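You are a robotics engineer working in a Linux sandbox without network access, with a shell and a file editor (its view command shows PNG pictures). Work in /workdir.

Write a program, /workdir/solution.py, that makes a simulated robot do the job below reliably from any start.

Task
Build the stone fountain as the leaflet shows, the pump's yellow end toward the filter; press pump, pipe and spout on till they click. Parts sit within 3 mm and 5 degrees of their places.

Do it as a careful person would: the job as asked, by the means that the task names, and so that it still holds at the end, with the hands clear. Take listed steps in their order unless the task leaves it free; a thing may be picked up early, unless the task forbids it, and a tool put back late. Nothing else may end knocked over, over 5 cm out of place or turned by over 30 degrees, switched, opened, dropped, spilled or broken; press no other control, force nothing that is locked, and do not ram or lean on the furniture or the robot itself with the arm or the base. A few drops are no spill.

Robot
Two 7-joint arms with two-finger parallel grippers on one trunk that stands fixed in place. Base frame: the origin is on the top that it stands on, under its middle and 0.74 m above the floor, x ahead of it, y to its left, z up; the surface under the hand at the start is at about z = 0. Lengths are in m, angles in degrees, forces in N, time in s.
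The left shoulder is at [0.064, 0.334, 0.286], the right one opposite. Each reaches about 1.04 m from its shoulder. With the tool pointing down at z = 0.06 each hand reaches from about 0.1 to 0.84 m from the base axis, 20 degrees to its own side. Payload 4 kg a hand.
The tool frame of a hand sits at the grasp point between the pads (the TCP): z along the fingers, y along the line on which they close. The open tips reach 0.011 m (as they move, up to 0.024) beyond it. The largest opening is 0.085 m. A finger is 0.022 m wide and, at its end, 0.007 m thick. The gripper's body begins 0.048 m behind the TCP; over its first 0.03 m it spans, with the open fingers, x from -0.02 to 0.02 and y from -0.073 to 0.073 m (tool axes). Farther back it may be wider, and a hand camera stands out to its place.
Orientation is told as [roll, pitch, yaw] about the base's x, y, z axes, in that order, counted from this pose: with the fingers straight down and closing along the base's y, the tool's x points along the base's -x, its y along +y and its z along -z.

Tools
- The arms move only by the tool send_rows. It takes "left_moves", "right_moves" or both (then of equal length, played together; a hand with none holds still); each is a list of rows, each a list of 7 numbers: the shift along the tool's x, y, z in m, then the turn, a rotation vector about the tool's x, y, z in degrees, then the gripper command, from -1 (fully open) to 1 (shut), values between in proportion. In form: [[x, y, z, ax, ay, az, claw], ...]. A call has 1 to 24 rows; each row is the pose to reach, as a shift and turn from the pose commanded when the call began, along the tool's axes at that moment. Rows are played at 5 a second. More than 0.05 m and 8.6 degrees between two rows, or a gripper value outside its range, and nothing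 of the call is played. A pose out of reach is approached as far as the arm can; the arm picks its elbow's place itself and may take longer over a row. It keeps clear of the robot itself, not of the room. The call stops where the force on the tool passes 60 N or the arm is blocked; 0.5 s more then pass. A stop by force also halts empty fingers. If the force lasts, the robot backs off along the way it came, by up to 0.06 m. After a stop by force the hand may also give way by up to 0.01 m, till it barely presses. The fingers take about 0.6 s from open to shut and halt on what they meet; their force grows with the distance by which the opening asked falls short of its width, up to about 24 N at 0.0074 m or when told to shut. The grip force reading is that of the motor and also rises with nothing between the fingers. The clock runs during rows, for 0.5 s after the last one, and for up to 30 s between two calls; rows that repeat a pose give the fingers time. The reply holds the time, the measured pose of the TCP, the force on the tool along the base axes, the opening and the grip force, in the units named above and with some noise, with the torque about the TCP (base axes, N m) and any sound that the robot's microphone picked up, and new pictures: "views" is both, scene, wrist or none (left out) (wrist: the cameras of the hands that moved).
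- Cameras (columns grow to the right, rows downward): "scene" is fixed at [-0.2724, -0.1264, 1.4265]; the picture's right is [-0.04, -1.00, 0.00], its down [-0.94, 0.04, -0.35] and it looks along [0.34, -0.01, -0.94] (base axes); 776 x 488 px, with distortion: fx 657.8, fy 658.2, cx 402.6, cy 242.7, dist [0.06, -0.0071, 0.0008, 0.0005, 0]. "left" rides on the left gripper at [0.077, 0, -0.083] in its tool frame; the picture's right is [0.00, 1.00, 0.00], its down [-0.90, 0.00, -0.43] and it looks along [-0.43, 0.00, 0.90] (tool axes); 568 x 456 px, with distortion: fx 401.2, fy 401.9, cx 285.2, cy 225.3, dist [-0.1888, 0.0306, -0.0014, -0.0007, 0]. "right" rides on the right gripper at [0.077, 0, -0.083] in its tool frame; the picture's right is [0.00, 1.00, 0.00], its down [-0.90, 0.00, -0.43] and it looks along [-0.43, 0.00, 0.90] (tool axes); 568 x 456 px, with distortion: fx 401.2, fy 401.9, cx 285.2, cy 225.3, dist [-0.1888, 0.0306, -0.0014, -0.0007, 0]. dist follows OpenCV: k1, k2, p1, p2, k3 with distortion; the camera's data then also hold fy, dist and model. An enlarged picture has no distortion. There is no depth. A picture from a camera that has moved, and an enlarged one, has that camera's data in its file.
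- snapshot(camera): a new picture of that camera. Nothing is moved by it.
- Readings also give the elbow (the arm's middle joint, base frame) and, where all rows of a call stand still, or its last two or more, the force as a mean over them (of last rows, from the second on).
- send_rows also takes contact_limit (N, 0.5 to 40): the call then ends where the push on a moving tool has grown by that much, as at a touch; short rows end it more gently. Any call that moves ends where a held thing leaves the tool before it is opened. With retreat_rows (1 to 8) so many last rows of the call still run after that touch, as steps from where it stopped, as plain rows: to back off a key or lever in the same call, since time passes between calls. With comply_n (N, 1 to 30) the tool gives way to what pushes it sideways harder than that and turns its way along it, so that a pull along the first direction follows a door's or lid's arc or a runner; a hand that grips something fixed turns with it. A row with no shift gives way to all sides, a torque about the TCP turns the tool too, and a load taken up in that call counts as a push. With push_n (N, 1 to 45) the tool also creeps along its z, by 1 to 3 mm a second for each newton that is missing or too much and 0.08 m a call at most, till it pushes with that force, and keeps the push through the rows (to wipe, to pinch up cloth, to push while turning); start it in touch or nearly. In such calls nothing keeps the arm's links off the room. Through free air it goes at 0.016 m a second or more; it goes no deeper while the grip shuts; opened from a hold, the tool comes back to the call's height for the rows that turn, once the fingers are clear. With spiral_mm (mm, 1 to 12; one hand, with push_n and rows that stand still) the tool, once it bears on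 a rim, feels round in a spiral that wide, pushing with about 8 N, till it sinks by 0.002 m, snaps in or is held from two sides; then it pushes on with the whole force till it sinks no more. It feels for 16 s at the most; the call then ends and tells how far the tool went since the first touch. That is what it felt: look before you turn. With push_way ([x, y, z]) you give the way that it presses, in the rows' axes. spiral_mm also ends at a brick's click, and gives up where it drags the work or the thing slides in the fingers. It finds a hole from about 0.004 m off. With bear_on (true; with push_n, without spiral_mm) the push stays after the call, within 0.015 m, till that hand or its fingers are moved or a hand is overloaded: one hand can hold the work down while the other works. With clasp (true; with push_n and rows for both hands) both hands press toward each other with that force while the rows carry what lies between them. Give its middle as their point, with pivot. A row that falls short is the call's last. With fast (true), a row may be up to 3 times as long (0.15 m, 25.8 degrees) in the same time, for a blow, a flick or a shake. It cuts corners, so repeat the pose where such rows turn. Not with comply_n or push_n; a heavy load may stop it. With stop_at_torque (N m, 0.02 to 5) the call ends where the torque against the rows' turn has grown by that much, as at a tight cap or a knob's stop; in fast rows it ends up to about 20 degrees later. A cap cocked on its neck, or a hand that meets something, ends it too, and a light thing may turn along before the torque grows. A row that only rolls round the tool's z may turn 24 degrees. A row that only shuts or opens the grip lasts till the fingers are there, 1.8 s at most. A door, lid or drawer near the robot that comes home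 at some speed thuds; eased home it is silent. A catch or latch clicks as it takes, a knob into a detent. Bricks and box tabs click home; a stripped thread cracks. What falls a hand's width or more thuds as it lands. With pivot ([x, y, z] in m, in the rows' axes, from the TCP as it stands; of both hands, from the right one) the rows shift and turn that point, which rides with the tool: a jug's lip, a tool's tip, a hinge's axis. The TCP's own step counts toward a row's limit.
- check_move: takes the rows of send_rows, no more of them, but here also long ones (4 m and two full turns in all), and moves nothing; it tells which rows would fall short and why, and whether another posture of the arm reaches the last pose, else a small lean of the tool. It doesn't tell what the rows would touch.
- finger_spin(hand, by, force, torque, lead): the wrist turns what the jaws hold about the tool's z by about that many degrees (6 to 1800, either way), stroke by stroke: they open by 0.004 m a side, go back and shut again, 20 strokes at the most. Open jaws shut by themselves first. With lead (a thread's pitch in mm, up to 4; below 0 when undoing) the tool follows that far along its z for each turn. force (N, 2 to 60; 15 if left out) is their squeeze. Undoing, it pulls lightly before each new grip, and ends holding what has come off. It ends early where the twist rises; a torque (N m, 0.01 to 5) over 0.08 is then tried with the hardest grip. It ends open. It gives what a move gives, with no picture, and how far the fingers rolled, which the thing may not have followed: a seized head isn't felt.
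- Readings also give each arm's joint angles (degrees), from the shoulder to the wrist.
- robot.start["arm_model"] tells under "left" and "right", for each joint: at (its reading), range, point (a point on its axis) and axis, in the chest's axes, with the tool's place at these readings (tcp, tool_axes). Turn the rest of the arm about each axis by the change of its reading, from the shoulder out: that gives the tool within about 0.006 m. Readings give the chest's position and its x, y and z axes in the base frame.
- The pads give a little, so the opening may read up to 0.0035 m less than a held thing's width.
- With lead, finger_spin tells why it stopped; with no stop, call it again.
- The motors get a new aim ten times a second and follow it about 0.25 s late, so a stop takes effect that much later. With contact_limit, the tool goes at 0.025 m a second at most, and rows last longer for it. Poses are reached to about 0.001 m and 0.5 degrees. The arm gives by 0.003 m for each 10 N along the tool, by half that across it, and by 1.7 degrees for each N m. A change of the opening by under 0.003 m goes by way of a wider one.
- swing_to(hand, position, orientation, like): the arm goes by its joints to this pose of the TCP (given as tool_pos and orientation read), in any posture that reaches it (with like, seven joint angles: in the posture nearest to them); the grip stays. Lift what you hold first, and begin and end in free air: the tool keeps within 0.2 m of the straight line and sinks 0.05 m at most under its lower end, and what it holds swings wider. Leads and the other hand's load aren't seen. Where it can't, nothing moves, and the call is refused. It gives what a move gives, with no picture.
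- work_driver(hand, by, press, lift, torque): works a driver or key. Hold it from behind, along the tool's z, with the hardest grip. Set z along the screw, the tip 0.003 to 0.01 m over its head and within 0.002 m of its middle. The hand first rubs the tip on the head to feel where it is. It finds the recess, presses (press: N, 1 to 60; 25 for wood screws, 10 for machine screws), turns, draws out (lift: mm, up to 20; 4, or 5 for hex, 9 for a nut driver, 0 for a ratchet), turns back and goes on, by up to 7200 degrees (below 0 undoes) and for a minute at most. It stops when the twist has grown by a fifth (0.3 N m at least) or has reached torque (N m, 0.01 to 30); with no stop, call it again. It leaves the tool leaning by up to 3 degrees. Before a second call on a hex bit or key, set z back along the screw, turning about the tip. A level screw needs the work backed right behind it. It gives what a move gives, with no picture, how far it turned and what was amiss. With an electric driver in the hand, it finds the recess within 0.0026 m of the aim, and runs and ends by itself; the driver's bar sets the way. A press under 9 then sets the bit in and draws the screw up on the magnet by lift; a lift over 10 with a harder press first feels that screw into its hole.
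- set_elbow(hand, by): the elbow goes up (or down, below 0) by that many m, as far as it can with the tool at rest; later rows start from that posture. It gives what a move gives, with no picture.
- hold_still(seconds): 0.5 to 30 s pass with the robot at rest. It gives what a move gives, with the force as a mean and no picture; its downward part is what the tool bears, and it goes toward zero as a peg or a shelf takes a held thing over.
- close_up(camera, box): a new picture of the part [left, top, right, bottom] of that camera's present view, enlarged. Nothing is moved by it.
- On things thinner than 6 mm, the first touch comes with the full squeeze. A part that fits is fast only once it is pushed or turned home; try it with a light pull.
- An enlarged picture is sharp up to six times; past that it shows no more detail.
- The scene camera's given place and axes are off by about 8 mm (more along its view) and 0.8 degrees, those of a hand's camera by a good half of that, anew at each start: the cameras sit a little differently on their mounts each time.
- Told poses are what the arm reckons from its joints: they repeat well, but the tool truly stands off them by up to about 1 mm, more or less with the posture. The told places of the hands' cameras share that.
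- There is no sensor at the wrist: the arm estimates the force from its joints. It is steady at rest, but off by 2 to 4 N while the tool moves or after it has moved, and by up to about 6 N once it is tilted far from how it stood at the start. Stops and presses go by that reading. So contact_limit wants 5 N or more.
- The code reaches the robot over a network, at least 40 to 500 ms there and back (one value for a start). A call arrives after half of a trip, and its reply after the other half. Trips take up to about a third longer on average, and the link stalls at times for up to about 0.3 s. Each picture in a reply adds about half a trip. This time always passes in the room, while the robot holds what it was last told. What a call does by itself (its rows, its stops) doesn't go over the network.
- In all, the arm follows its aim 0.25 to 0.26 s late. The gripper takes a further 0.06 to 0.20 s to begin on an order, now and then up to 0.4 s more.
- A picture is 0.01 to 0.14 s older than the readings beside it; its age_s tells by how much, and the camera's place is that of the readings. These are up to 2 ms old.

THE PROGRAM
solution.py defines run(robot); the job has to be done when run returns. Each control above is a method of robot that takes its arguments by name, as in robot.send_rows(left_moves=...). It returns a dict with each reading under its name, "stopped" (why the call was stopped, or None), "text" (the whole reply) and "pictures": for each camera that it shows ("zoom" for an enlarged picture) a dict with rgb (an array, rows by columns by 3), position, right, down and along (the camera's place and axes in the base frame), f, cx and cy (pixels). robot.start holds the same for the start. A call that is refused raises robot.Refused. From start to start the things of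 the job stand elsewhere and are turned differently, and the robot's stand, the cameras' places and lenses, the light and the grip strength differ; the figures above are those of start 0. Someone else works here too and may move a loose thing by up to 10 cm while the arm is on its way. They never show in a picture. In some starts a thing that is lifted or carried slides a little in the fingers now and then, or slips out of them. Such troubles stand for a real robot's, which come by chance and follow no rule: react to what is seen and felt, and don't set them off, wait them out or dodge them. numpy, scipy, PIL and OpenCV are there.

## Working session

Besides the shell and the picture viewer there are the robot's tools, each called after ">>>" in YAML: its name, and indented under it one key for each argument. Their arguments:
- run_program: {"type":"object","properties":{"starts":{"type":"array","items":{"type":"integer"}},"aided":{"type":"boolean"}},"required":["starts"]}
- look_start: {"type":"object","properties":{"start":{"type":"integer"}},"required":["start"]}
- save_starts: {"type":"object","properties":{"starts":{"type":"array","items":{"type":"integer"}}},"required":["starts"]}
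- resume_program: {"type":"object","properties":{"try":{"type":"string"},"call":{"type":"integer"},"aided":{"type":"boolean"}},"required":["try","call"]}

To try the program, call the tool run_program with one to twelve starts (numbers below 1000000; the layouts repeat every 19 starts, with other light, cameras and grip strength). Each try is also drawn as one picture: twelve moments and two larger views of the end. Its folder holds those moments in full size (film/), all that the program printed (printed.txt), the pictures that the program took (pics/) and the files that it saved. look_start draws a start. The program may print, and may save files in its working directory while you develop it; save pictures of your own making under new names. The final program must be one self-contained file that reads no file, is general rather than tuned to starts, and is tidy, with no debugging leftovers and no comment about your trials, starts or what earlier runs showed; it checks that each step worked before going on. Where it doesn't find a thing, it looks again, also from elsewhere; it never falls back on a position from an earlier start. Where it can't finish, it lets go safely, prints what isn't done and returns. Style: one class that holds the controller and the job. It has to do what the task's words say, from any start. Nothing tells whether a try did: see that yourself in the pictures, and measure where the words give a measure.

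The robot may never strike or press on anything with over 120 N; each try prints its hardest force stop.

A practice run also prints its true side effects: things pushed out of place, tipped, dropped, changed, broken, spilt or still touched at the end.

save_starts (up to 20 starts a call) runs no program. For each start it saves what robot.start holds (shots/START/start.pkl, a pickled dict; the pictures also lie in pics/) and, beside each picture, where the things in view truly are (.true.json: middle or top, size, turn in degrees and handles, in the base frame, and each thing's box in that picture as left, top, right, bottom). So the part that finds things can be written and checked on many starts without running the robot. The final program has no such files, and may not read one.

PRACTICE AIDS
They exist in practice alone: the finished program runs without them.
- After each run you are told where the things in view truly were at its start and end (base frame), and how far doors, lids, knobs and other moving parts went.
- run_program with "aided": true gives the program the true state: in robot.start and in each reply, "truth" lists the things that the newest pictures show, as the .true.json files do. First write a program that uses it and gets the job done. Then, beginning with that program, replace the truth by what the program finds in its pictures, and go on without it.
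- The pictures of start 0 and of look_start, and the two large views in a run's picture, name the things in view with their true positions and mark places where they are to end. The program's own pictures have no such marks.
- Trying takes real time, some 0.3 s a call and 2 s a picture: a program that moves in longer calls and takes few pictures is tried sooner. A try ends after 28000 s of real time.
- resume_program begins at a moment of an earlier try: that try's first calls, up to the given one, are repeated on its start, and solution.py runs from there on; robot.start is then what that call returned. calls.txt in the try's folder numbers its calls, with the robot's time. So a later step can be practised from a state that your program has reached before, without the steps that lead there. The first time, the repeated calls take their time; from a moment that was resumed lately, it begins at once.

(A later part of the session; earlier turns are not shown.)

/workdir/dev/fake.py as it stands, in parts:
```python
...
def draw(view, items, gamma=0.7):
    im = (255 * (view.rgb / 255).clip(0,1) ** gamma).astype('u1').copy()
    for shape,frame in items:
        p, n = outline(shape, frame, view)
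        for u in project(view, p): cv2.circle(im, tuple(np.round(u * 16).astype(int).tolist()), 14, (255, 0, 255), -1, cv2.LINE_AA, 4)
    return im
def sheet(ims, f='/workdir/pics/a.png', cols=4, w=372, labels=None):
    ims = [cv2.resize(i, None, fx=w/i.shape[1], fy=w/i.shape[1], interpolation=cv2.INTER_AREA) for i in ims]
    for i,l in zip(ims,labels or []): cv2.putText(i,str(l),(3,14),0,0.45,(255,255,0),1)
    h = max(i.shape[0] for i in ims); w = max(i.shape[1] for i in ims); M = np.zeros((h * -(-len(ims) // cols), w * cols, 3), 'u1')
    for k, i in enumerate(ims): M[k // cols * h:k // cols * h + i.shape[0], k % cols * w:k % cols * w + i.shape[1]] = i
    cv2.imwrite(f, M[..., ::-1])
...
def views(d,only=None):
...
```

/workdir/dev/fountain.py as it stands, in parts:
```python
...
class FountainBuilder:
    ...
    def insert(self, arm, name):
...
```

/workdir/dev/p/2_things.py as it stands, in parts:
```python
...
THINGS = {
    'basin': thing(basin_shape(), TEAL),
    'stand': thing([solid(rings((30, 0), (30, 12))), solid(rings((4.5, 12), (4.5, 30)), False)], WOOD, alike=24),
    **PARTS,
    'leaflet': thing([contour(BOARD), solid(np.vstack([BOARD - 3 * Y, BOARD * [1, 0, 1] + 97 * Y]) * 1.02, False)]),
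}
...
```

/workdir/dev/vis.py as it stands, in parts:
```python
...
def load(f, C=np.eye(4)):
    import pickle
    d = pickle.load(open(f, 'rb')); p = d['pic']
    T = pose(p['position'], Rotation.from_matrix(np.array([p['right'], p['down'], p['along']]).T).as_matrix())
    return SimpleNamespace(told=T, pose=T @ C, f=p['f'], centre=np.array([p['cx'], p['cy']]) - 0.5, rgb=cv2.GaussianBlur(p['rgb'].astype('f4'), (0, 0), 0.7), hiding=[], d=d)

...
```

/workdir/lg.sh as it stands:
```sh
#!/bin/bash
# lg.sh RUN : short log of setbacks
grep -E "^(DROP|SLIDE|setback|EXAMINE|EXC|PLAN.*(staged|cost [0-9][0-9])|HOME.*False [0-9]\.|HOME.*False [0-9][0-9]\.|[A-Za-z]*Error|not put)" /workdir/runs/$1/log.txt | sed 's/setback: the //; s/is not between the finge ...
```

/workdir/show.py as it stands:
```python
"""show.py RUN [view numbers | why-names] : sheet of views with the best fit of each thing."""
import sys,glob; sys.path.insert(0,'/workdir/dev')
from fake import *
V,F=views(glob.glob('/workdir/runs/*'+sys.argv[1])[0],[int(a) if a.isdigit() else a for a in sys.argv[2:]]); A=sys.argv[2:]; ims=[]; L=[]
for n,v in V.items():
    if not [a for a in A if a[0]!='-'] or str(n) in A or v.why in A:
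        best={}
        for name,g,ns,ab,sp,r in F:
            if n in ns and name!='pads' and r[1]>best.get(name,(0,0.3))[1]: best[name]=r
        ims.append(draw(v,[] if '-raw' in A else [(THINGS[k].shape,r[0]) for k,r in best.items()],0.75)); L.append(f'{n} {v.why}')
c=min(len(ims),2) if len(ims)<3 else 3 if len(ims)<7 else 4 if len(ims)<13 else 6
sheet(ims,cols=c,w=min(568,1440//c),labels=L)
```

>>> run_program:
  starts: [19,20,23,24]
  aided: true

```text
start 19: the program ran to its end; ended at 1441 s after 827 calls; force stops 0; side effects: none; picture: runs/029_start19/film.png
truly, at the start (base frame, m): fountain basin middle [0.26, -0.185, 0.032], turned -91.0 degrees; filter block middle [0.104, -0.087, 0.016], turned 53.0 degrees; basin cover middle [0.293, 0.24, 0.01], turned -62.0 degrees; large black stone middle [0.246, -0.602, 0.012], turned 10.0 degrees; red stone middle [0.226, -0.359, 0.011], turned 25.0 degrees; green stone middle [0.02, -0.46, 0.01], turned -84.0 degrees; small white stone middle [0.344, -0.408, 0.009], turned -116.0 degrees; cordless pump middle [0.127, -0.014, 0.021], turned -163.0 degrees; copper pipe middle [0.268, -0.008, 0.071], turned 109.0 degrees; copper spout middle [0.356, -0.016, 0.012], turned 2.0 degrees; leaflet middle [0.498, -0.189, 0.133], turned -91.0 degrees; peg stand middle [0.268, -0.008, 0.015], turned 109.0 degrees
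truly, at the end (base frame, m): fountain basin middle [0.26, -0.185, 0.032], turned -91.0 degrees; basin cover middle [0.26, -0.185, 0.062], turned -31.0 degrees; large black stone middle [0.26, -0.185, 0.083], turned -90.0 degrees; red stone middle [0.26, -0.185, 0.105], turned -63.0 degrees; green stone middle [0.259, -0.185, 0.125], turned -110.0 degrees; small white stone middle [0.26, -0.185, 0.144], turned -81.0 degrees; copper pipe middle [0.26, -0.185, 0.105], turned 114.0 degrees; copper spout middle [0.26, -0.185, 0.167], turned -98.0 degrees
built; 9; cpu 209; pump fell; filter fell; black stone fell; red stone fell; red stone fell; green stone fell; white stone fell; spout fell; spout slid in the fingers; spout fell; spout fell; spout fell

start 20: the program ran to its end; ended at 1902 s after 913 calls; force stops 0; side effects: none; picture: runs/029_start20/film.png
truly, at the start (base frame, m): fountain basin middle [0.386, -0.081, 0.032], turned -93.0 degrees; filter block middle [0.256, 0.203, 0.016], turned -91.0 degrees; basin cover middle [0.53, 0.273, 0.01], turned 81.0 degrees; large black stone middle [0.476, -0.465, 0.012], turned -77.0 degrees; red stone middle [0.085, -0.207, 0.011], turned -111.0 degrees; green stone middle [0.253, -0.308, 0.01], turned 113.0 degrees; small white stone middle [0.219, -0.424, 0.009], turned 44.0 degrees; cordless pump middle [0.141, 0.235, 0.021], turned 8.0 degrees; copper pipe middle [0.363, 0.121, 0.071], turned 62.0 degrees; copper spout middle [0.356, -0.363, 0.012], turned -139.0 degrees; peg stand middle [0.363, 0.121, 0.015], turned 62.0 degrees; leaflet middle [0.626, -0.128, 0.133], turned -88.0 degrees
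truly, at the end (base frame, m): fountain basin middle [0.386, -0.081, 0.032], turned -93.0 degrees; basin cover middle [0.386, -0.081, 0.062], turned 147.0 degrees; large black stone middle [0.387, -0.081, 0.083], turned -93.0 degrees; red stone middle [0.387, -0.081, 0.105], turned -68.0 degrees; green stone middle [0.386, -0.082, 0.125], turned -112.0 degrees; small white stone middle [0.386, -0.081, 0.144], turned -82.0 degrees; copper pipe middle [0.386, -0.081, 0.105], turned 53.0 degrees; copper spout middle [0.386, -0.081, 0.167], turned -92.0 degrees
built; 9; cpu 276; pump is not where the hand went; filter fell; right arm has no clear way; setback: there is no room to look from; filter fell; right arm has no clear way; setback: there is no room to look from; filter does not go home; filter does not go home; fingers are not round the filter; fingers are not round the filter; fingers are not round the filter

start 23: the program ran to its end; ended at 4782 s after 2428 calls; force stops 0; side effects: none; picture: runs/029_start23/film.png
truly, at the start (base frame, m): fountain basin middle [0.367, -0.086, 0.032], turned -101.0 degrees; filter block middle [0.115, 0.179, 0.016], turned -107.0 degrees; basin cover middle [0.453, 0.337, 0.01], turned 171.0 degrees; large black stone middle [0.422, -0.357, 0.012], turned 92.0 degrees; red stone middle [0.172, -0.224, 0.011], turned 167.0 degrees; green stone middle [0.302, -0.374, 0.01], turned 85.0 degrees; small white stone middle [0.273, -0.273, 0.009], turned 74.0 degrees; cordless pump middle [0.287, 0.261, 0.021], turned -141.0 degrees; copper pipe middle [0.265, 0.096, 0.071], turned 93.0 degrees; copper spout middle [0.483, -0.254, 0.012], turned -38.0 degrees; leaflet middle [0.63, -0.191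, 0.133], turned -91.0 degrees; peg stand middle [0.265, 0.096, 0.015], turned 93.0 degrees
truly, at the end (base frame, m): fountain basin middle [0.367, -0.086, 0.032], turned -101.0 degrees; basin cover middle [0.367, -0.086, 0.062], turned -161.0 degrees; large black stone middle [0.55, 0.003, 0.026], turned -100.0 degrees; red stone middle [0.172, -0.224, 0.011], turned 167.0 degrees; green stone middle [0.302, -0.374, 0.01], turned 85.0 degrees; small white stone middle [0.273, -0.273, 0.009], turned 74.0 degrees; cordless pump middle [0.367, -0.086, 0.036], turned -102.0 degrees; copper pipe middle [0.367, -0.086, 0.106], turned 107.0 degrees; copper spout middle [0.483, -0.254, 0.012], turned -38.0 degrees
built; 4; cpu 983; pump fell; filter fell; cover fell; cover fell; pipe is not where it was; black stone fell; black stone is not to be found; black stone is not to be found; black stone is not to be found; black stone is not to be found; black stone has gone from its place; black stone is not to be found

start 24: the program ran to its end; ended at 1755 s after 895 calls; force stops 0; side effects: none; picture: runs/029_start24/film.png
truly, at the start (base frame, m): fountain basin middle [0.291, -0.032, 0.032], turned -94.0 degrees; filter block middle [0.057, 0.181, 0.016], turned 173.0 degrees; basin cover middle [0.433, 0.317, 0.01], turned 58.0 degrees; large black stone middle [0.413, -0.38, 0.012], turned 59.0 degrees; red stone middle [0.095, -0.212, 0.011], turned -144.0 degrees; green stone middle [0.305, -0.426, 0.01], turned 143.0 degrees; small white stone middle [0.429, -0.248, 0.009], turned -61.0 degrees; cordless pump middle [0.237, 0.181, 0.021], turned 103.0 degrees; copper pipe middle [0.328, 0.136, 0.071], turned 89.0 degrees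; copper spout middle [0.296, -0.265, 0.012], turned -69.0 degrees; leaflet middle [0.583, -0.072, 0.133], turned -90.0 degrees; peg stand middle [0.328, 0.136, 0.015], turned 89.0 degrees
truly, at the end (base frame, m): fountain basin middle [0.291, -0.032, 0.032], turned -94.0 degrees; basin cover middle [0.29, -0.031, 0.062], turned 145.0 degrees; large black stone middle [0.291, -0.032, 0.083], turned -95.0 degrees; red stone middle [0.228, -0.031, 0.067], turned -64.0 degrees; green stone middle [0.305, -0.426, 0.01], turned 143.0 degrees; small white stone middle [0.429, -0.248, 0.009], turned -61.0 degrees; copper pipe middle [0.291, -0.032, 0.105], turned -90.0 degrees; copper spout middle [0.296, -0.265, 0.012], turned -69.0 degrees
built; 5; cpu 367; pump fell; filter fell; pipe fell; pipe does not go home; cover fell; left arm has no clear way; black stone fell; red stone fell; not put in: red stone, green stone, white stone, spout
```

```bash
cd /workdir; ./lg.sh 029_start24 100 | cut -c1-110 | grep -v "^PLAN.*none" | head -48; echo; ./lg.sh 029_start23 300 | cut -c1-110 | awk '/cover fell/{c++} c' | head -24
```

```text
DROP pump [0.19 0.11 0.12]
pump fell
EXAMINE 59 pump [0.19 0.12 0.01] 0.84 err [-0.62  0.81 -0.79] yaw -0.3 tilt 1.6/0 foot 0.0
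DROP filter [0.19 0.02 0.14]
filter fell
EXAMINE 114 filter [0.11 0.07 0.01] 0.85 err [0.4  0.56 0.3 ] yaw -38.6 tilt 89.5/90 foot 0.0
PLAN filter right cost 24.3 lean -20 staged w36 [ 63.  48. -34.  88.  22.  72. -21.] 1.2s
DROP pipe [0.31 0.06 0.23]
pipe fell
EXAMINE 194 pipe [ 0.29 -0.03  0.  ] 0.76 err [-1.13  0.45  0.61] yaw -0.4 tilt 89.3/90 foot 0.014
HOME pipe False 89.5mm 89.4deg err [-1.13  0.45  0.61] yaw -0.4 tilt 89.3/90 foot 0.014
SLIDE 194 pipe [204.53 -29.23  19.88] [ 0.   89.29 35.65] r 0.08582973173046576
EXAMINE 210 pipe [ 0.29 -0.03  0.  ] 0.83 err [ 0.28 -0.27 -0.66] yaw -0.3 tilt 89.3/90 foot 0.013
HOME pipe False 78.4mm 89.4deg err [ 0.28 -0.27 -0.66] yaw -0.3 tilt 89.3/90 foot 0.013
PLAN pipe right cost 20.5 lean 29 staged w12 [ 32.  46. -35.  94.  12.  73. 146.] 2.1s
SLIDE 232 pipe [244.07 158.46   3.62] [176.22 -89.1  146.98] r 0.1954364066214031
EXAMINE 247 pipe [0.19 0.18 0.01] 0.88 err [ 0.65 -0.18 -0.2 ] yaw 0.2 tilt 89.1/90 foot -0.002
PLAN pipe right cost 10.3 lean 36 direct w12 [ 49.  44.   0.  97. -47.  53. 128.] 0.9s
pipe does not go home
SLIDE 317 pipe [234.11 375.56   3.25] [ 32.6   89.69 -70.76] r 0.4116941585343674
EXAMINE 333 pipe [0.21 0.3  0.01] 0.90 err [ 0.94 -0.14 -1.67] yaw -0.5 tilt 89.1/90 foot -0.001
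PLAN pipe right cost 15.7 lean 1 staged w12 [ 71.  69. -27.  32.  25.  81.  -8.] 6.0s
SLIDE 354 pipe [139.01 186.23   4.61] [176.95 -88.98  50.95] r 0.26637757588880406
EXAMINE 370 pipe [0.17 0.23 0.01] 0.90 err [ 0.45 -0.46 -1.26] yaw -0.2 tilt 88.8/90 foot -0.001
PLAN pipe right cost 15.8 lean 1 staged w12 [ 64.  56. -30.  63.  28.  66. -45.] 6.2s
SLIDE 390 pipe [152.63 175.06   4.7 ] [177.52 -88.84  55.47] r 0.24946465244732302
EXAMINE 405 pipe [0.2  0.23 0.01] 0.90 err [ 0.95  0.3  -1.09] yaw -0.4 tilt 89.5/90 foot -0.002
DROP cover [0.4  0.1  0.21]
cover fell
EXAMINE 464 cover [0.4  0.12 0.01] 0.87 err [ 0.89 -0.1  -1.49] yaw -1.1 tilt 20.8/21 foot -0.011
left arm has no clear way
DROP black stone [ 0.42 -0.11  0.21]
black stone fell
EXAMINE 522 black stone [ 0.42 -0.12  0.01] 0.78 err [-0.71  0.33 -0.56] yaw -0.3 tilt 0.9/0 foot 0.0
SLIDE 522 black stone [ 413.3  -119.49   -0.05] [ 0.6  -0.68 45.72] r 0.15023297079916953
EXAMINE 538 black stone [ 0.44 -0.16  0.01] 0.85 err [-0.67  0.77 -0.58] yaw 0.2 tilt 0.9/0 foot 0.0
DROP red stone [ 0.23 -0.08  0.2 ]
red stone fell
EXAMINE 595 red stone [ 0.29 -0.03 -0.  ] 0.83 err [-1.15 -0.1  -0.17] yaw -0.5 tilt 0.6/0 foot 0.056
HOME red stone False 73.5mm 14.4deg err [-1.15 -0.1  -0.17] yaw -0.5 tilt 0.6/0 foot 0.056
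SLIDE 595 red stone [237.75 -68.1   56.18] [ -0.55   0.09 -84.45] r 0.06398145495585714
EXAMINE 611 red stone [ 0.29 -0.03 -0.  ] 0.85 err [-0.85 -0.59  0.86] yaw -1.5 tilt 1.7/0 foot 0.056
HOME red stone False 67.0mm 3.8deg err [-0.85 -0.59  0.86] yaw -1.5 tilt 1.7/0 foot 0.056
SLIDE 611 red stone [235.84 -46.62  56.21] [ -1.64   0.33 -73.49] r 0.05640829237226816
EXAMINE 626 red stone [ 0.29 -0.03 -0.  ] 0.85 err [-0.78 -0.13  0.36] yaw -1.2 tilt 1.0/0 foot 0.056
HOME red stone False 77.8mm 6.3deg err [-0.78 -0.13  0.36] yaw -1.2 tilt 1.0/0 foot 0.056
SLIDE 626 red stone [221.04 -32.1   56.71] [ -0.9    0.35 -76.25] r 0.06911654936250401
EXAMINE 643 red stone [ 0.29 -0.03 -0.  ] 0.84 err [-1.28  0.58  0.5 ] yaw -1.0 tilt 1.2/0 foot 0.056

cover fell
EXAMINE 359 cover [0.47 0.2  0.01] 0.83 err [ 0.54  0.19 -1.56] yaw -0.3 tilt 0.4/0 foot 0.0
DROP cover [ 0.43 -0.    0.22]
cover fell
EXAMINE 388 cover [0.46 0.06 0.01] 0.84 err [ 0.29 -0.16 -0.44] yaw -3.2 tilt 19.9/20 foot -0.01
pipe is not where it was
DROP black stone [0.44 0.01 0.19]
black stone fell
EXAMINE 483 black stone [ 0.37 -0.09 -0.  ] 0.00 err [-116.33 -114.6    30.96] yaw 168.9 tilt 176.8/52 foot -0
EXAMINE 490 black stone [ 0.42 -0.02  0.2 ] 0.00 err [ 0.54 -0.31 -0.78] yaw 0.1 tilt 47.2/52 foot -0.006
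EXAMINE 505 black stone [-0.07  0.4   0.01] 0.21 err [-581.68  497.35   92.7 ] yaw 108.2 tilt 136.0/52 foot -0
EXAMINE 523 black stone [-0.07 -0.38  0.01] 0.00 err [-631.63 -482.88  -20.96] yaw 171.7 tilt 162.9/52 foot -0
EXAMINE 534 black stone [0.26 0.1  0.  ] 0.00 err [-199.05  -21.01   24.63] yaw 111.3 tilt 132.5/52 foot -0.00
EXAMINE 541 black stone [ 0.34 -0.22 -0.  ] 0.44 err [-172.21 -160.42   33.24] yaw 109.5 tilt 142.2/52 foot -0
EXAMINE 548 black stone [ 0.47 -0.18 -0.  ] 0.16 err [-113.55  -74.68  133.28] yaw -143.7 tilt 139.2/52 foot -
EXAMINE 555 black stone [ 0.5  -0.04 -0.  ] 0.00 err [ 1.77 -1.6  -3.31] yaw 179.9 tilt 147.0/52 foot -0.006
EXAMINE 562 black stone [ 0.39  0.05 -0.  ] 0.41 err [-215.39  -25.31   39.87] yaw -51.1 tilt 150.1/52 foot -0
EXAMINE 569 black stone [ 0.26  0.   -0.  ] 0.36 err [-251.95  -81.45   42.2 ] yaw 5.6 tilt 166.9/52 foot -0.0
EXAMINE 578 black stone [ 0.24 -0.13 -0.  ] 0.46 err [-252.02  -76.52   31.09] yaw 178.8 tilt 143.9/52 foot -0
HOME black stone False 63.7mm 179.5deg err [-252.02  -76.52   31.09] yaw 178.8 tilt 143.9/52 foot -0.006
PLAN black stone none: staged slide
SLIDE 578 black stone [304.65 -74.72  66.38] [-143.93    0.72   78.81] r 0.06355932929298817
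EXAMINE 596 black stone [ 0.37 -0.09 -0.  ] 0.00 err [-127.96  -43.85   31.14] yaw 50.8 tilt 140.0/52 foot -0.
EXAMINE 611 black stone [-0.07  0.4   0.01] 0.00 err [-572.17  506.18   36.21] yaw -85.8 tilt 128.4/52 foot -0
```

```bash
cd /workdir && python3 dev/t_exam.py 029_start23 490 555; ./lg.sh 029_start20 300 | cut -c1-110 | grep -v "^PLAN.*none" | head -42
```

```text
490 black stone 0.0 (array([0.55, 0.  , 0.03]), 53) ([0.55, 0.003, 0.026], 52) 2s
555 black stone 0.0 (array([0.55, 0.  , 0.02]), 148) ([0.55, 0.003, 0.026], 52) 2s
pump is not where the hand went
DROP filter [ 0.3  -0.06  0.16]
filter fell
EXAMINE 85 filter [ 0.39 -0.08  0.  ] 0.00 err [-2.41  4.83 -4.63] yaw 87.2 tilt 6.2/90 foot 0.014
EXAMINE 98 filter [-0.07 -0.06  0.01] 0.27 err [-383.66    3.78   26.39] yaw 8.9 tilt 15.4/90 foot 0.014
EXAMINE 110 filter [-0.07  0.08  0.01] 0.29 err [-404.94   93.63  112.25] yaw 57.3 tilt 23.3/90 foot 0.014
right arm has no clear way
EXAMINE 118 filter [-0.08  0.11  0.01] 0.41 err [-409.27  217.79  141.03] yaw -33.7 tilt 7.7/90 foot 0.014
EXAMINE 125 filter [ 0.39 -0.08  0.  ] 0.00 err [-3.34  6.08 -5.57] yaw 86.8 tilt 1.4/90 foot 0.014
EXAMINE 141 filter [-0.07 -0.07  0.01] 0.26 err [-388.5     1.29   37.25] yaw -5.9 tilt 12.2/90 foot 0.014
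setback: there is no room to look from
EXAMINE 150 filter [-0.08 -0.32  0.01] 0.19 err [-336.19 -283.56   78.34] yaw -34.6 tilt 6.8/90 foot 0.014
EXAMINE 160 filter [ 0.39 -0.08  0.  ] 0.00 err [-3.07  5.47 -4.8 ] yaw 87.4 tilt 3.9/90 foot 0.014
EXAMINE 174 filter [-0.07 -0.07  0.01] 0.00 err [-382.64    6.23   20.05] yaw 6.9 tilt 13.5/90 foot 0.014
EXAMINE 187 filter [-0.07  0.08  0.01] 0.30 err [-411.94   92.07   93.41] yaw -34.5 tilt 9.7/90 foot 0.014
EXAMINE 199 filter [-0.07 -0.4   0.01] 0.00 err [-322.19 -320.58  121.74] yaw 54.6 tilt 26.6/90 foot 0.014
EXAMINE 215 filter [-0.07  0.21  0.01] 0.28 err [-334.65  357.62   12.39] yaw -34.5 tilt 34.5/90 foot 0.014
EXAMINE 227 filter [0.02 0.51 0.01] 0.34 err [-407.14  500.61   37.99] yaw 84.0 tilt 66.3/90 foot 0.014
EXAMINE 238 filter [0.2  0.51 0.01] 0.00 err [-252.27  563.12   17.68] yaw 56.0 tilt 5.4/90 foot 0.014
EXAMINE 249 filter [-0.07  0.38  0.01] 0.34 err [-339.52  383.39   44.04] yaw -30.1 tilt 11.1/90 foot 0.014
EXAMINE 257 filter [0.09 0.51 0.01] 0.00 err [-249.21  429.88   98.82] yaw 11.4 tilt 25.0/90 foot 0.014
EXAMINE 264 filter [0.53 0.27 0.  ] 0.00 err [107.19 276.95 -25.81] yaw -9.6 tilt 42.5/90 foot 0.014
EXAMINE 271 filter [0.36 0.12 0.  ] 0.00 
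EXAMINE 278 filter [ 0.38 -0.22  0.  ] 0.00 
EXAMINE 287 filter [ 0.5  -0.16  0.  ] 0.00 err [ 42.82 -83.69  14.06] yaw 54.9 tilt 18.3/90 foot 0.014
EXAMINE 294 filter [ 0.51 -0.02  0.  ] 0.30 err [137.53   1.41 175.85] yaw -7.9 tilt 37.9/90 foot 0.014
EXAMINE 301 filter [0.39 0.06 0.  ] 0.73 err [-0.59  0.25 18.19] yaw 79.3 tilt 28.9/90 foot 0.014
HOME filter False 99.2mm 41.3deg err [-0.59  0.25 18.19] yaw 79.3 tilt 28.9/90 foot 0.014
filter fell
EXAMINE 323 filter [-0.06 -0.11  0.01] 0.39 err [-351.36  -12.17   48.26] yaw 56.2 tilt 20.6/90 foot 0.014
EXAMINE 333 filter [ 0.39 -0.08  0.  ] 0.00 err [-1.49  3.2  -2.47] yaw 87.7 tilt 15.2/90 foot 0.014
EXAMINE 347 filter [-0.07  0.08  0.01] 0.29 err [-412.2    98.14   87.8 ] yaw -34.4 tilt 22.9/90 foot 0.014
right arm has no clear way
EXAMINE 355 filter [-0.08  0.11  0.01] 0.40 err [-411.96  222.18  130.09] yaw -34.0 tilt 12.7/90 foot 0.014
EXAMINE 362 filter [ 0.39 -0.08  0.  ] 0.00 err [-3.12  5.48 -5.14] yaw 87.4 tilt 4.2/90 foot 0.014
EXAMINE 377 filter [-0.07 -0.06  0.01] 0.27 err [-388.41    1.35   37.74] yaw -5.2 tilt 13.2/90 foot 0.014
setback: there is no room to look from
EXAMINE 386 filter [-0.08 -0.32  0.01] 0.24 err [-343.07 -285.72   74.15] yaw -65.1 tilt 64.8/90 foot 0.014
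EXAMINE 395 filter [ 0.39 -0.08  0.  ] 0.72 err [-1.41  3.08  3.53] yaw 85.7 tilt 46.0/90 foot 0.014
      2 filter does not go home
      3 fingers are not round the filter
filter has gone from its place
```

View /workdir/pics/a.png

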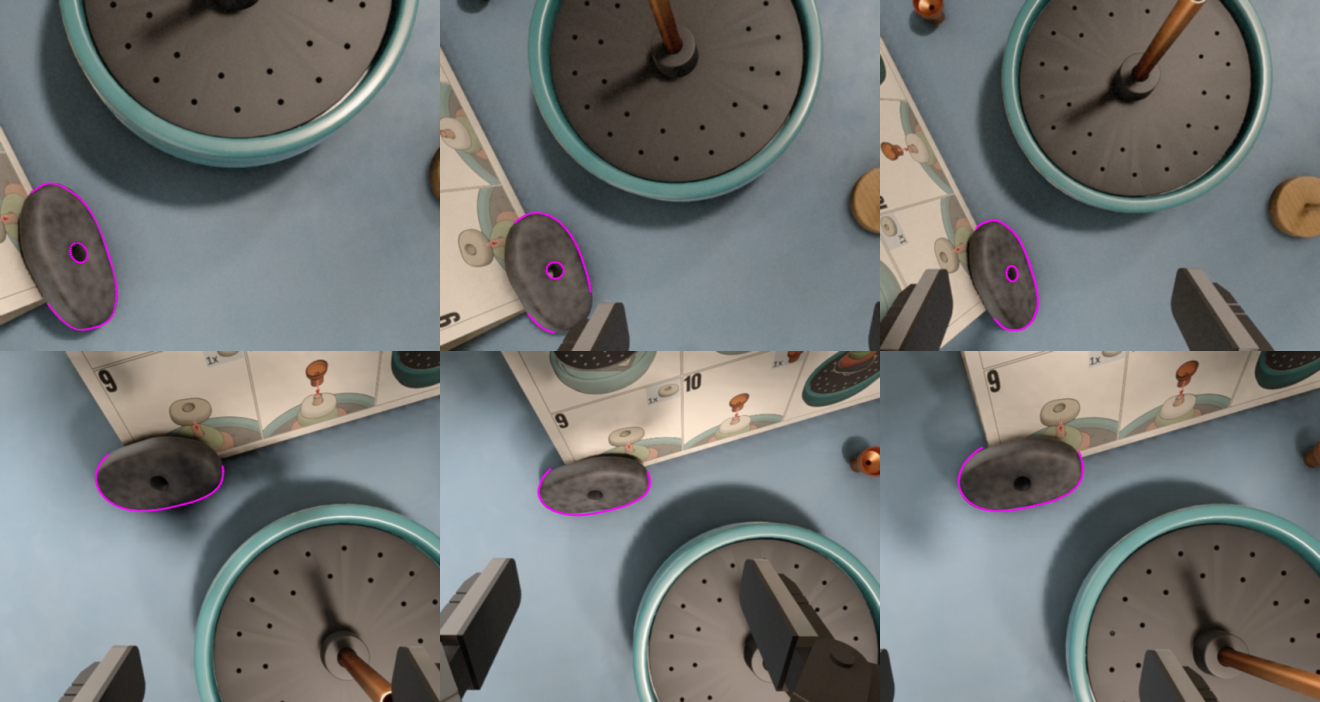

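```bash
cd /workdir && python3 - <<'E'
import sys,glob; sys.path.insert(0,'/workdir/dev')
from fake import *
for d in sorted(glob.glob('runs/02[89]_*')):
    V,F=pickle.load(open(d+'/views.pkl','rb'))
    f=[f for f in F if f[0]=='leaflet'][0]; T=[v['truth']['leaflet'] for v in V.values() if 'leaflet' in v['truth']][0]
    print(d,f[1][:3,3].round(3),(f[5][0][:3,3]*1000).round(),round(f[5][1],2),np.degrees(np.arctan2(f[5][0][1,0],f[5][0][0,0])).round(1),T['centre'],T['yaw'])
V,F=views('runs/029_start23',[486,553]); L=[f for f in F if f[0]=='leaflet'][0][5][0]
ims=[draw(v,[(THINGS['leaflet'].shape,L)]) for v in V.values()]
V,F=views('runs/029_start20',[81,83,85]); L=[f for f in F if f[0]=='filter' and 85 in f[2]]; L=max(L,key=lambda f:f[5][1])[5]; print(L[1])
ims+=[draw(v,[(THINGS['filter'].shape,L[0])]) for v in V.values()]
sheet(ims,cols=3,w=440)
E
```

```text
runs/028_start21 [ 0.63 -0.06  0.  ] [628. -58.  -0.] 0.81 -90.6 [0.627, -0.058, 0.133] -91.0
runs/028_start22 [ 0.62 -0.24  0.  ] [ 621. -239.    0.] 0.78 -89.6 [0.621, -0.24, 0.133] -90.0
runs/028_start7 [ 0.61 -0.14  0.  ] [ 613. -141.   -0.] 0.78 -91.7 [0.615, -0.141, 0.133] -92.0
runs/028_start8 [ 0.63 -0.25  0.  ] [ 630. -254.   -0.] 0.79 -88.3 [0.63, -0.254, 0.133] -89.0
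runs/029_start19 [ 0.49 -0.19  0.  ] [ 497. -189.    0.] 0.8 -91.0 [0.498, -0.189, 0.133] -91.0
runs/029_start20 [ 0.63 -0.13  0.  ] [ 627. -129.    0.] 0.83 -87.5 [0.626, -0.128, 0.133] -88.0
runs/029_start23 [ 0.63 -0.19  0.  ] [ 629. -190.   -0.] 0.84 -90.7 [0.63, -0.191, 0.133] -91.0
runs/029_start24 [ 0.58 -0.08  0.  ] [583. -73.   0.] 0.82 -89.6 [0.583, -0.072, 0.133] -90.0
0.8569187421666968
```

View /workdir/pics/a.png

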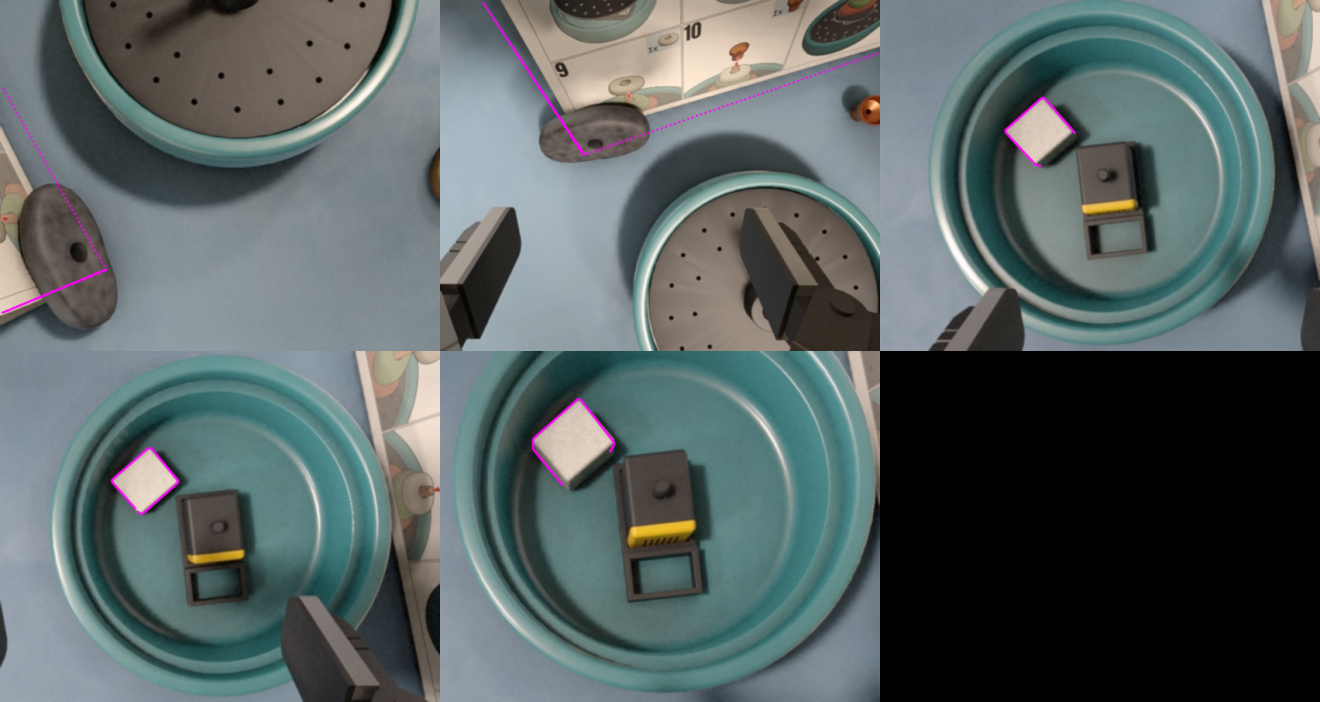

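```bash
cd /workdir; grep -n -B14 -A3 "pipe is not where it was" runs/029_start23/log.txt | cut -c1-150; grep -n -B26 "pipe does not go home" runs/029_start24/log.txt | cut -c1-190 | tail -16
```

```text
409-  [429] t788 send_ l [ 422.2 -349.7   23.5] F[-0.8, -0.9, 0.7] o71.3/0 {'contact_limit': 10}   
410-SURVEY 430 lost [] new [] moved [] black stone [0.77] err [ 0.18  1.03 -0.5 ] yaw 0.0 tilt 0.0/0 foot 0.0
411-  [431] t790 send_ l [ 422.1 -349.3   23.3] F[-1.7, 0.4, 1.6] o57.3/38    
412-  [432] t792 send_ l [ 422.1 -349.5   53.8] F[-0.8, -1.5, -1.9] o57.3/38    
413-LOAD 433 black stone [0.75 0.75 0.74] change [-0.1  -0.08 -0.14] [-0.07 -0.58  0.05] err [ 0.14  1.03 -0.35] yaw -0.0 tilt 0.7/0 foot 0.03
414-  [434] t795 swing l [ 417.7 -340.7  170.3] F[-0.1, -0.9, -2.5] o57.3/39  dq 1 q [ 56  52   0  57 -20  48  42]  
415-  [435] t797 swing l [ 475.5 -236.9  206. ] F[-1.6, -0.2, -1.8] o57.3/38  dq 1 q [ 59  40   9  76 -11  36   8]  
416-  [436] t800 swing l [ 495.9 -154.7  227.6] F[-1.4, -0.2, -1.6] o57.3/38  dq 1 q [ 73  38  28  78   3  45 -44]  
417-  [437] t804 swing l [ 454.9 -108.3  231.2] F[-1.1, 0.4, -1.9] o57.3/38  dq 0 q [ 78  46  33  64   7  74 -91]  
418-  [438] t806 swing l [366.1 -92.6 221.2] F[0.5, 0.4, -2.4] o57.3/39  dq 0 q [  75   53   30   50   -2  102 -131]  
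419-LOAD 439 black stone [0.69 0.7  0.7 ] change [ 0.55 -0.07 -1.34] [ 0.39 -2.51  0.6 ] err [ 0.33 -1.13 -0.22] yaw 0.1 tilt 2.4/4 foot 0.193
420-  [440] t809 send_ l [426.1 -93.1 211.7] F[0.1, 1.1, -2.4] o57.3/38    
421-  [442] t811 send_ l [365.8 -33.8 212.3] F[1.4, 0.0, -2.0] o57.3/38    
422-SIGHT 443 pipe 0.00 change [0. 0. 0.] err [ 0.14 -0.34 -1.65] yaw 1.6 tilt 0.0/0 foot 0.045
423:setback: the pipe is not where it was
424-  [444] t812 send_ l [366.  -33.5 220.1] F[0.4, -0.1, -2.0] o57.3/38    
425-  [445] t816 swing l [477.2 264.3  55.7] F[-0.6, 0.3, -2.0] o57.3/38  dq 1 q [  33   41    2  114   51   41 -140]  
426-LOAD 446 black stone [0.73 0.74 0.74] change [ 0.01  0.03 -0.29] [ 0.07 -1.4  -0.  ] err [-0.59 -0.99 -0.71] yaw 0.1 tilt 1.3/1 foot 0.03
304-  [290] t530 send_ r [313.3 -39.9 154. ] F[-2.6, 0.8, 10.7] o11.5/21 {'contact_limit': 20}   
305-  [291] t532 send_ r [313.7 -39.9 205.6] F[-1.8, -0.1, -2.2] o11.5/21    
306-LOAD 292 pipe [0.81 0.88 0.87] change [ 0.03 -0.61  3.47] [-0.32 -1.67  0.23] err [-4.87  1.12 -8.81] yaw -3.8 tilt 1.7/176 foot 0.096
307-  [293] t534 send_ r [353.5   3.7 192.9] F[-1.9, 0.2, -0.7] o11.5/21    
308-  [295] t537 send_ r [353.  -82.1 198.9] F[-2.1, 1.8, -0.8] o11.5/21    
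309-SIGHT 296 pump 0.83 change [0.1  0.13 0.12] err [ 0.61 -0.1  -0.43] yaw -0.2 tilt 0.0/0 foot 0.014
310-  [297] t539 send_ r [310.4 -40.1 191.9] F[-1.4, -0.4, -1.5] o11.5/20    
311-LOAD 298 pipe [0.88 0.88 0.88] change [0.02 0.12 0.16] [ 0.09 -0.04 -0.06] err [-4.76  1.22 -8.91] yaw -3.3 tilt 0.2/174 foot 0.082
312-  [299] t540 send_ r [310.5 -40.2 185. ] F[-1.4, 0.3, -0.5] o11.5/21 {'contact_limit': 8}   
313-  [300] t541 send_ r [310.  -39.  180.2] F[-1.2, 0.0, -0.9] o11.5/21 {'contact_limit': 8}   
314-  [301] t542 send_ r [310.9 -39.7 177. ] F[-1.7, 0.9, -0.5] o11.5/21 {'contact_limit': 8}   
315-  [302] t544 send_ r [310.2 -38.8 162. ] F[-1.0, 1.5, -0.2] o11.5/21 {'contact_limit': 8}   
316-  [303] t545 send_ r [310.7 -38.8 154.6] F[-1.6, 1.5, 1.3] o11.5/21 {'contact_limit': 12}   
317-  [304] t546 send_ r [310.6 -38.  152.7] F[-2.7, 1.1, 14.5] o11.5/21 {'contact_limit': 20}   
318-  [305] t547 send_ r [310.3 -39.1 201.3] F[-1.8, 0.4, -2.3] o11.5/21    
319:setback: the pipe does not go home
```

```bash
cd /workdir && sed -n 258,292p runs/029_start24/log.txt | cut -c1-160 | grep -v "swing"; python3 show.py 029_start24 256 262 269 270 271 298 measure_loadx; grep -n "LOAD.*pipe" runs/029_start24/log.txt | cut -c1-20
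```

```text
  [242] t466 send_ r [297.7 183.9 206.5] F[-1.8, 0.1, -1.2] o84.8/0    
  [244] t468 send_ r [215.3 226.3 206.2] F[0.2, -0.1, -0.7] o84.8/0    
  [246] t471 send_ r [216.  141.4 206.5] F[-0.7, 2.2, 0.5] o84.8/0    
EXAMINE 247 pipe [0.19 0.18 0.01] 0.88 err [ 0.65 -0.18 -0.2 ] yaw 0.2 tilt 89.1/90 foot -0.002
HOME pipe False 295.2mm 89.2deg err [ 0.65 -0.18 -0.2 ] yaw 0.2 tilt 89.1/90 foot -0.002
PLAN pipe right cost 10.3 lean 36 direct w12 [ 49.  44.   0.  97. -47.  53. 128.] 0.9s
SURVEY 249 lost [] new [] moved [] pipe [0.85] err [-0.02 -0.21 -0.2 ] yaw 0.1 tilt 89.1/90 foot -0.002
  [250] t478 send_ r [231.7 150.2  55.2] F[-1.5, 0.6, 0.0] o26.5/0 {'contact_limit': 10}   
SURVEY 251 lost [] new [] moved [] pipe [0.8] err [ 0.18 -0.31 -0.2 ] yaw 0.1 tilt 89.1/90 foot -0.002
  [252] t481 send_ r [232.2 150.2  25.4] F[-1.1, 0.5, 0.3] o26.5/0 {'contact_limit': 10}   
SURVEY 253 lost [] new [] moved [] pipe [0.74] err [ 0.54 -0.29 -0.2 ] yaw -0.0 tilt 89.1/90 foot -0.002
  [254] t482 send_ r [232.4 150.2  25.8] F[-2.0, 0.0, 2.2] o11.5/9    
  [255] t484 send_ r [232.  149.9  54.8] F[-1.5, -0.1, -1.3] o11.5/9    
LOAD 256 pipe [0.8  0.89 0.91] change [ 5.3  -1.24 -4.26] [-0.63  0.8   0.43] err [-2.18  2.6  -6.09] yaw -4.1 tilt 89.8/90 foot 0.027
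LOAD 262 pipe [0.86 0.87 0.87] change [ 0.8   0.07 -0.67] [-0.03 -0.39  0.01] err [-5.21  1.77 -4.78] yaw -4.4 tilt 0.5/180 foot 0.094
  [263] t502 send_ r [357.    2.1 200.3] F[-1.6, -0.4, -0.7] o11.5/9    
  [265] t504 send_ r [356.9 -82.4 200.9] F[-1.1, 1.3, -1.0] o11.5/9    
SIGHT 266 pump 0.83 change [ 1.09 -0.8  -0.1 ] err [ 0.42 -0.22 -0.5 ] yaw -0.0 tilt 0.0/0 foot 0.014
  [267] t506 send_ r [315.7 -41.2 193.9] F[-1.1, 2.0, -1.5] o11.5/9    
LOAD 268 pipe [0.89 0.89 0.89] change [ 0.23 -0.2  -0.09] [-0.16 -0.25  0.09] err [-5.32  1.45 -5.15] yaw -4.6 tilt 0.1/179 foot 0.078
  [269] t507 send_ r [315.4 -41.1 186.4] F[-1.6, 1.4, -0.9] o11.5/10 {'contact_limit': 8}   
  [270] t508 send_ r [315.3 -41.1 182.8] F[-1.8, -0.3, -1.0] o11.5/9 {'contact_limit': 8}   
  [271] t509 send_ r [315.6 -41.1 178.2] F[-1.7, -0.7, -0.7] o11.5/9 {'contact_limit': 8}   
  [272] t510 send_ r [314.8 -40.1 170.1] F[-1.5, -0.5, -0.6] o11.5/21 {'contact_limit': 8}  stopped in row 2 (right hand): the force on the tool changed by as m
  [273] t512 send_ r [314.6 -39.9 169.1] F[-1.3, -0.1, -0.5] o11.5/21 {'contact_limit': 8}  stopped in row 2 (right hand): the force on the tool changed by as m
  [274] t513 send_ r [314.9 -40.  169. ] F[-0.8, 0.6, -0.1] o11.5/21 {'contact_limit': 8}  stopped in row 2 (right hand): the force on the tool changed by as mu
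  [275] t514 send_ r [314.7 -39.5 168.4] F[-0.5, 0.6, -1.7] o11.5/21 {'contact_limit': 12}  stopped in row 2 (right hand): the force on the tool changed by as m
  [276] t515 send_ r [314.8 -40.1 160.7] F[0.3, 1.4, -1.1] o11.5/20 {'contact_limit': 20}   
  [277] t517 send_ r [315.5 -39.9 210.4] F[-2.4, 0.7, -1.5] o11.5/21    
190:LOAD 179 pipe [0
233:LOAD 219 pipe [0
239:LOAD 225 pipe [0
272:LOAD 256 pipe [0
278:LOAD 262 pipe [0
283:LOAD 268 pipe [0
293:LOAD 278 pipe [0
298:LOAD 284 pipe [0
306:LOAD 292 pipe [0
311:LOAD 298 pipe [0
325:LOAD 311 pipe [0
360:LOAD 344 pipe [0
363:LOAD 347 pipe [0
399:LOAD 381 pipe [0
401:LOAD 383 pipe [0
436:LOAD 416 pipe [0
441:LOAD 421 pipe [0
446:LOAD 427 pipe [0
```

```bash
cd /workdir && python3 show.py 029_start24 253 256 262 268 298 416; sed -n 436,452p runs/029_start24/log.txt | cut -c1-160 | grep -v "swing"
```

```text
LOAD 416 pipe [0.92 0.92 0.91] change [ 0.98 -0.59 -0.45] [-0.54  0.09  0.61] err [-1.02  0.1  -1.64] yaw 1.6 tilt 90.7/90 foot 0.025
LOAD 421 pipe [0.92 0.92 0.91] change [ 1.51  0.93 -0.18] [ 0.49 -0.69 -0.38] err [ 0.89  2.15 -0.73] yaw -4.5 tilt 0.7/2 foot 0.09
  [422] t797 send_ l [276.  -85.6 200.5] F[-1.5, -1.5, -0.8] o12.0/9    
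  [424] t799 send_ l [216.1 -45.9 201.2] F[-1.3, -1.9, 0.0] o12.0/9    
SIGHT 425 pump 0.83 change [-0.37  0.22  0.3 ] err [ 0.25  0.13 -0.13] yaw -0.0 tilt 0.0/0 foot 0.014
  [426] t801 send_ l [275.7 -45.5 193.8] F[-2.0, -1.3, 0.1] o12.0/8    
LOAD 427 pipe [0.92 0.92 0.92] change [-0.1   0.11  0.01] [0.06 0.04 0.03] err [ 1.59  1.88 -0.31] yaw -5.0 tilt 0.0/1 foot 0.074
  [428] t802 send_ l [274.8 -45.  186.9] F[-0.7, -1.6, 0.4] o12.0/9 {'contact_limit': 8}   
  [429] t804 send_ l [276.  -44.9 182.8] F[-1.9, -0.9, 0.6] o12.0/8 {'contact_limit': 8}   
  [430] t804 send_ l [275.2 -45.6 179.1] F[-0.4, 0.5, -1.2] o12.0/9 {'contact_limit': 8}   
  [431] t806 send_ l [276.7 -43.9 165.4] F[-1.2, 3.2, 2.9] o12.0/21 {'contact_limit': 8}   {'heard': 'snap'}
  [432] t808 send_ l [276.8 -43.7 165.4] F[-1.2, -1.7, 0.8] o25.5/0    
  [433] t809 send_ l [275.6 -45.  204.8] F[-0.8, -0.5, 0.8] o25.5/0    
```

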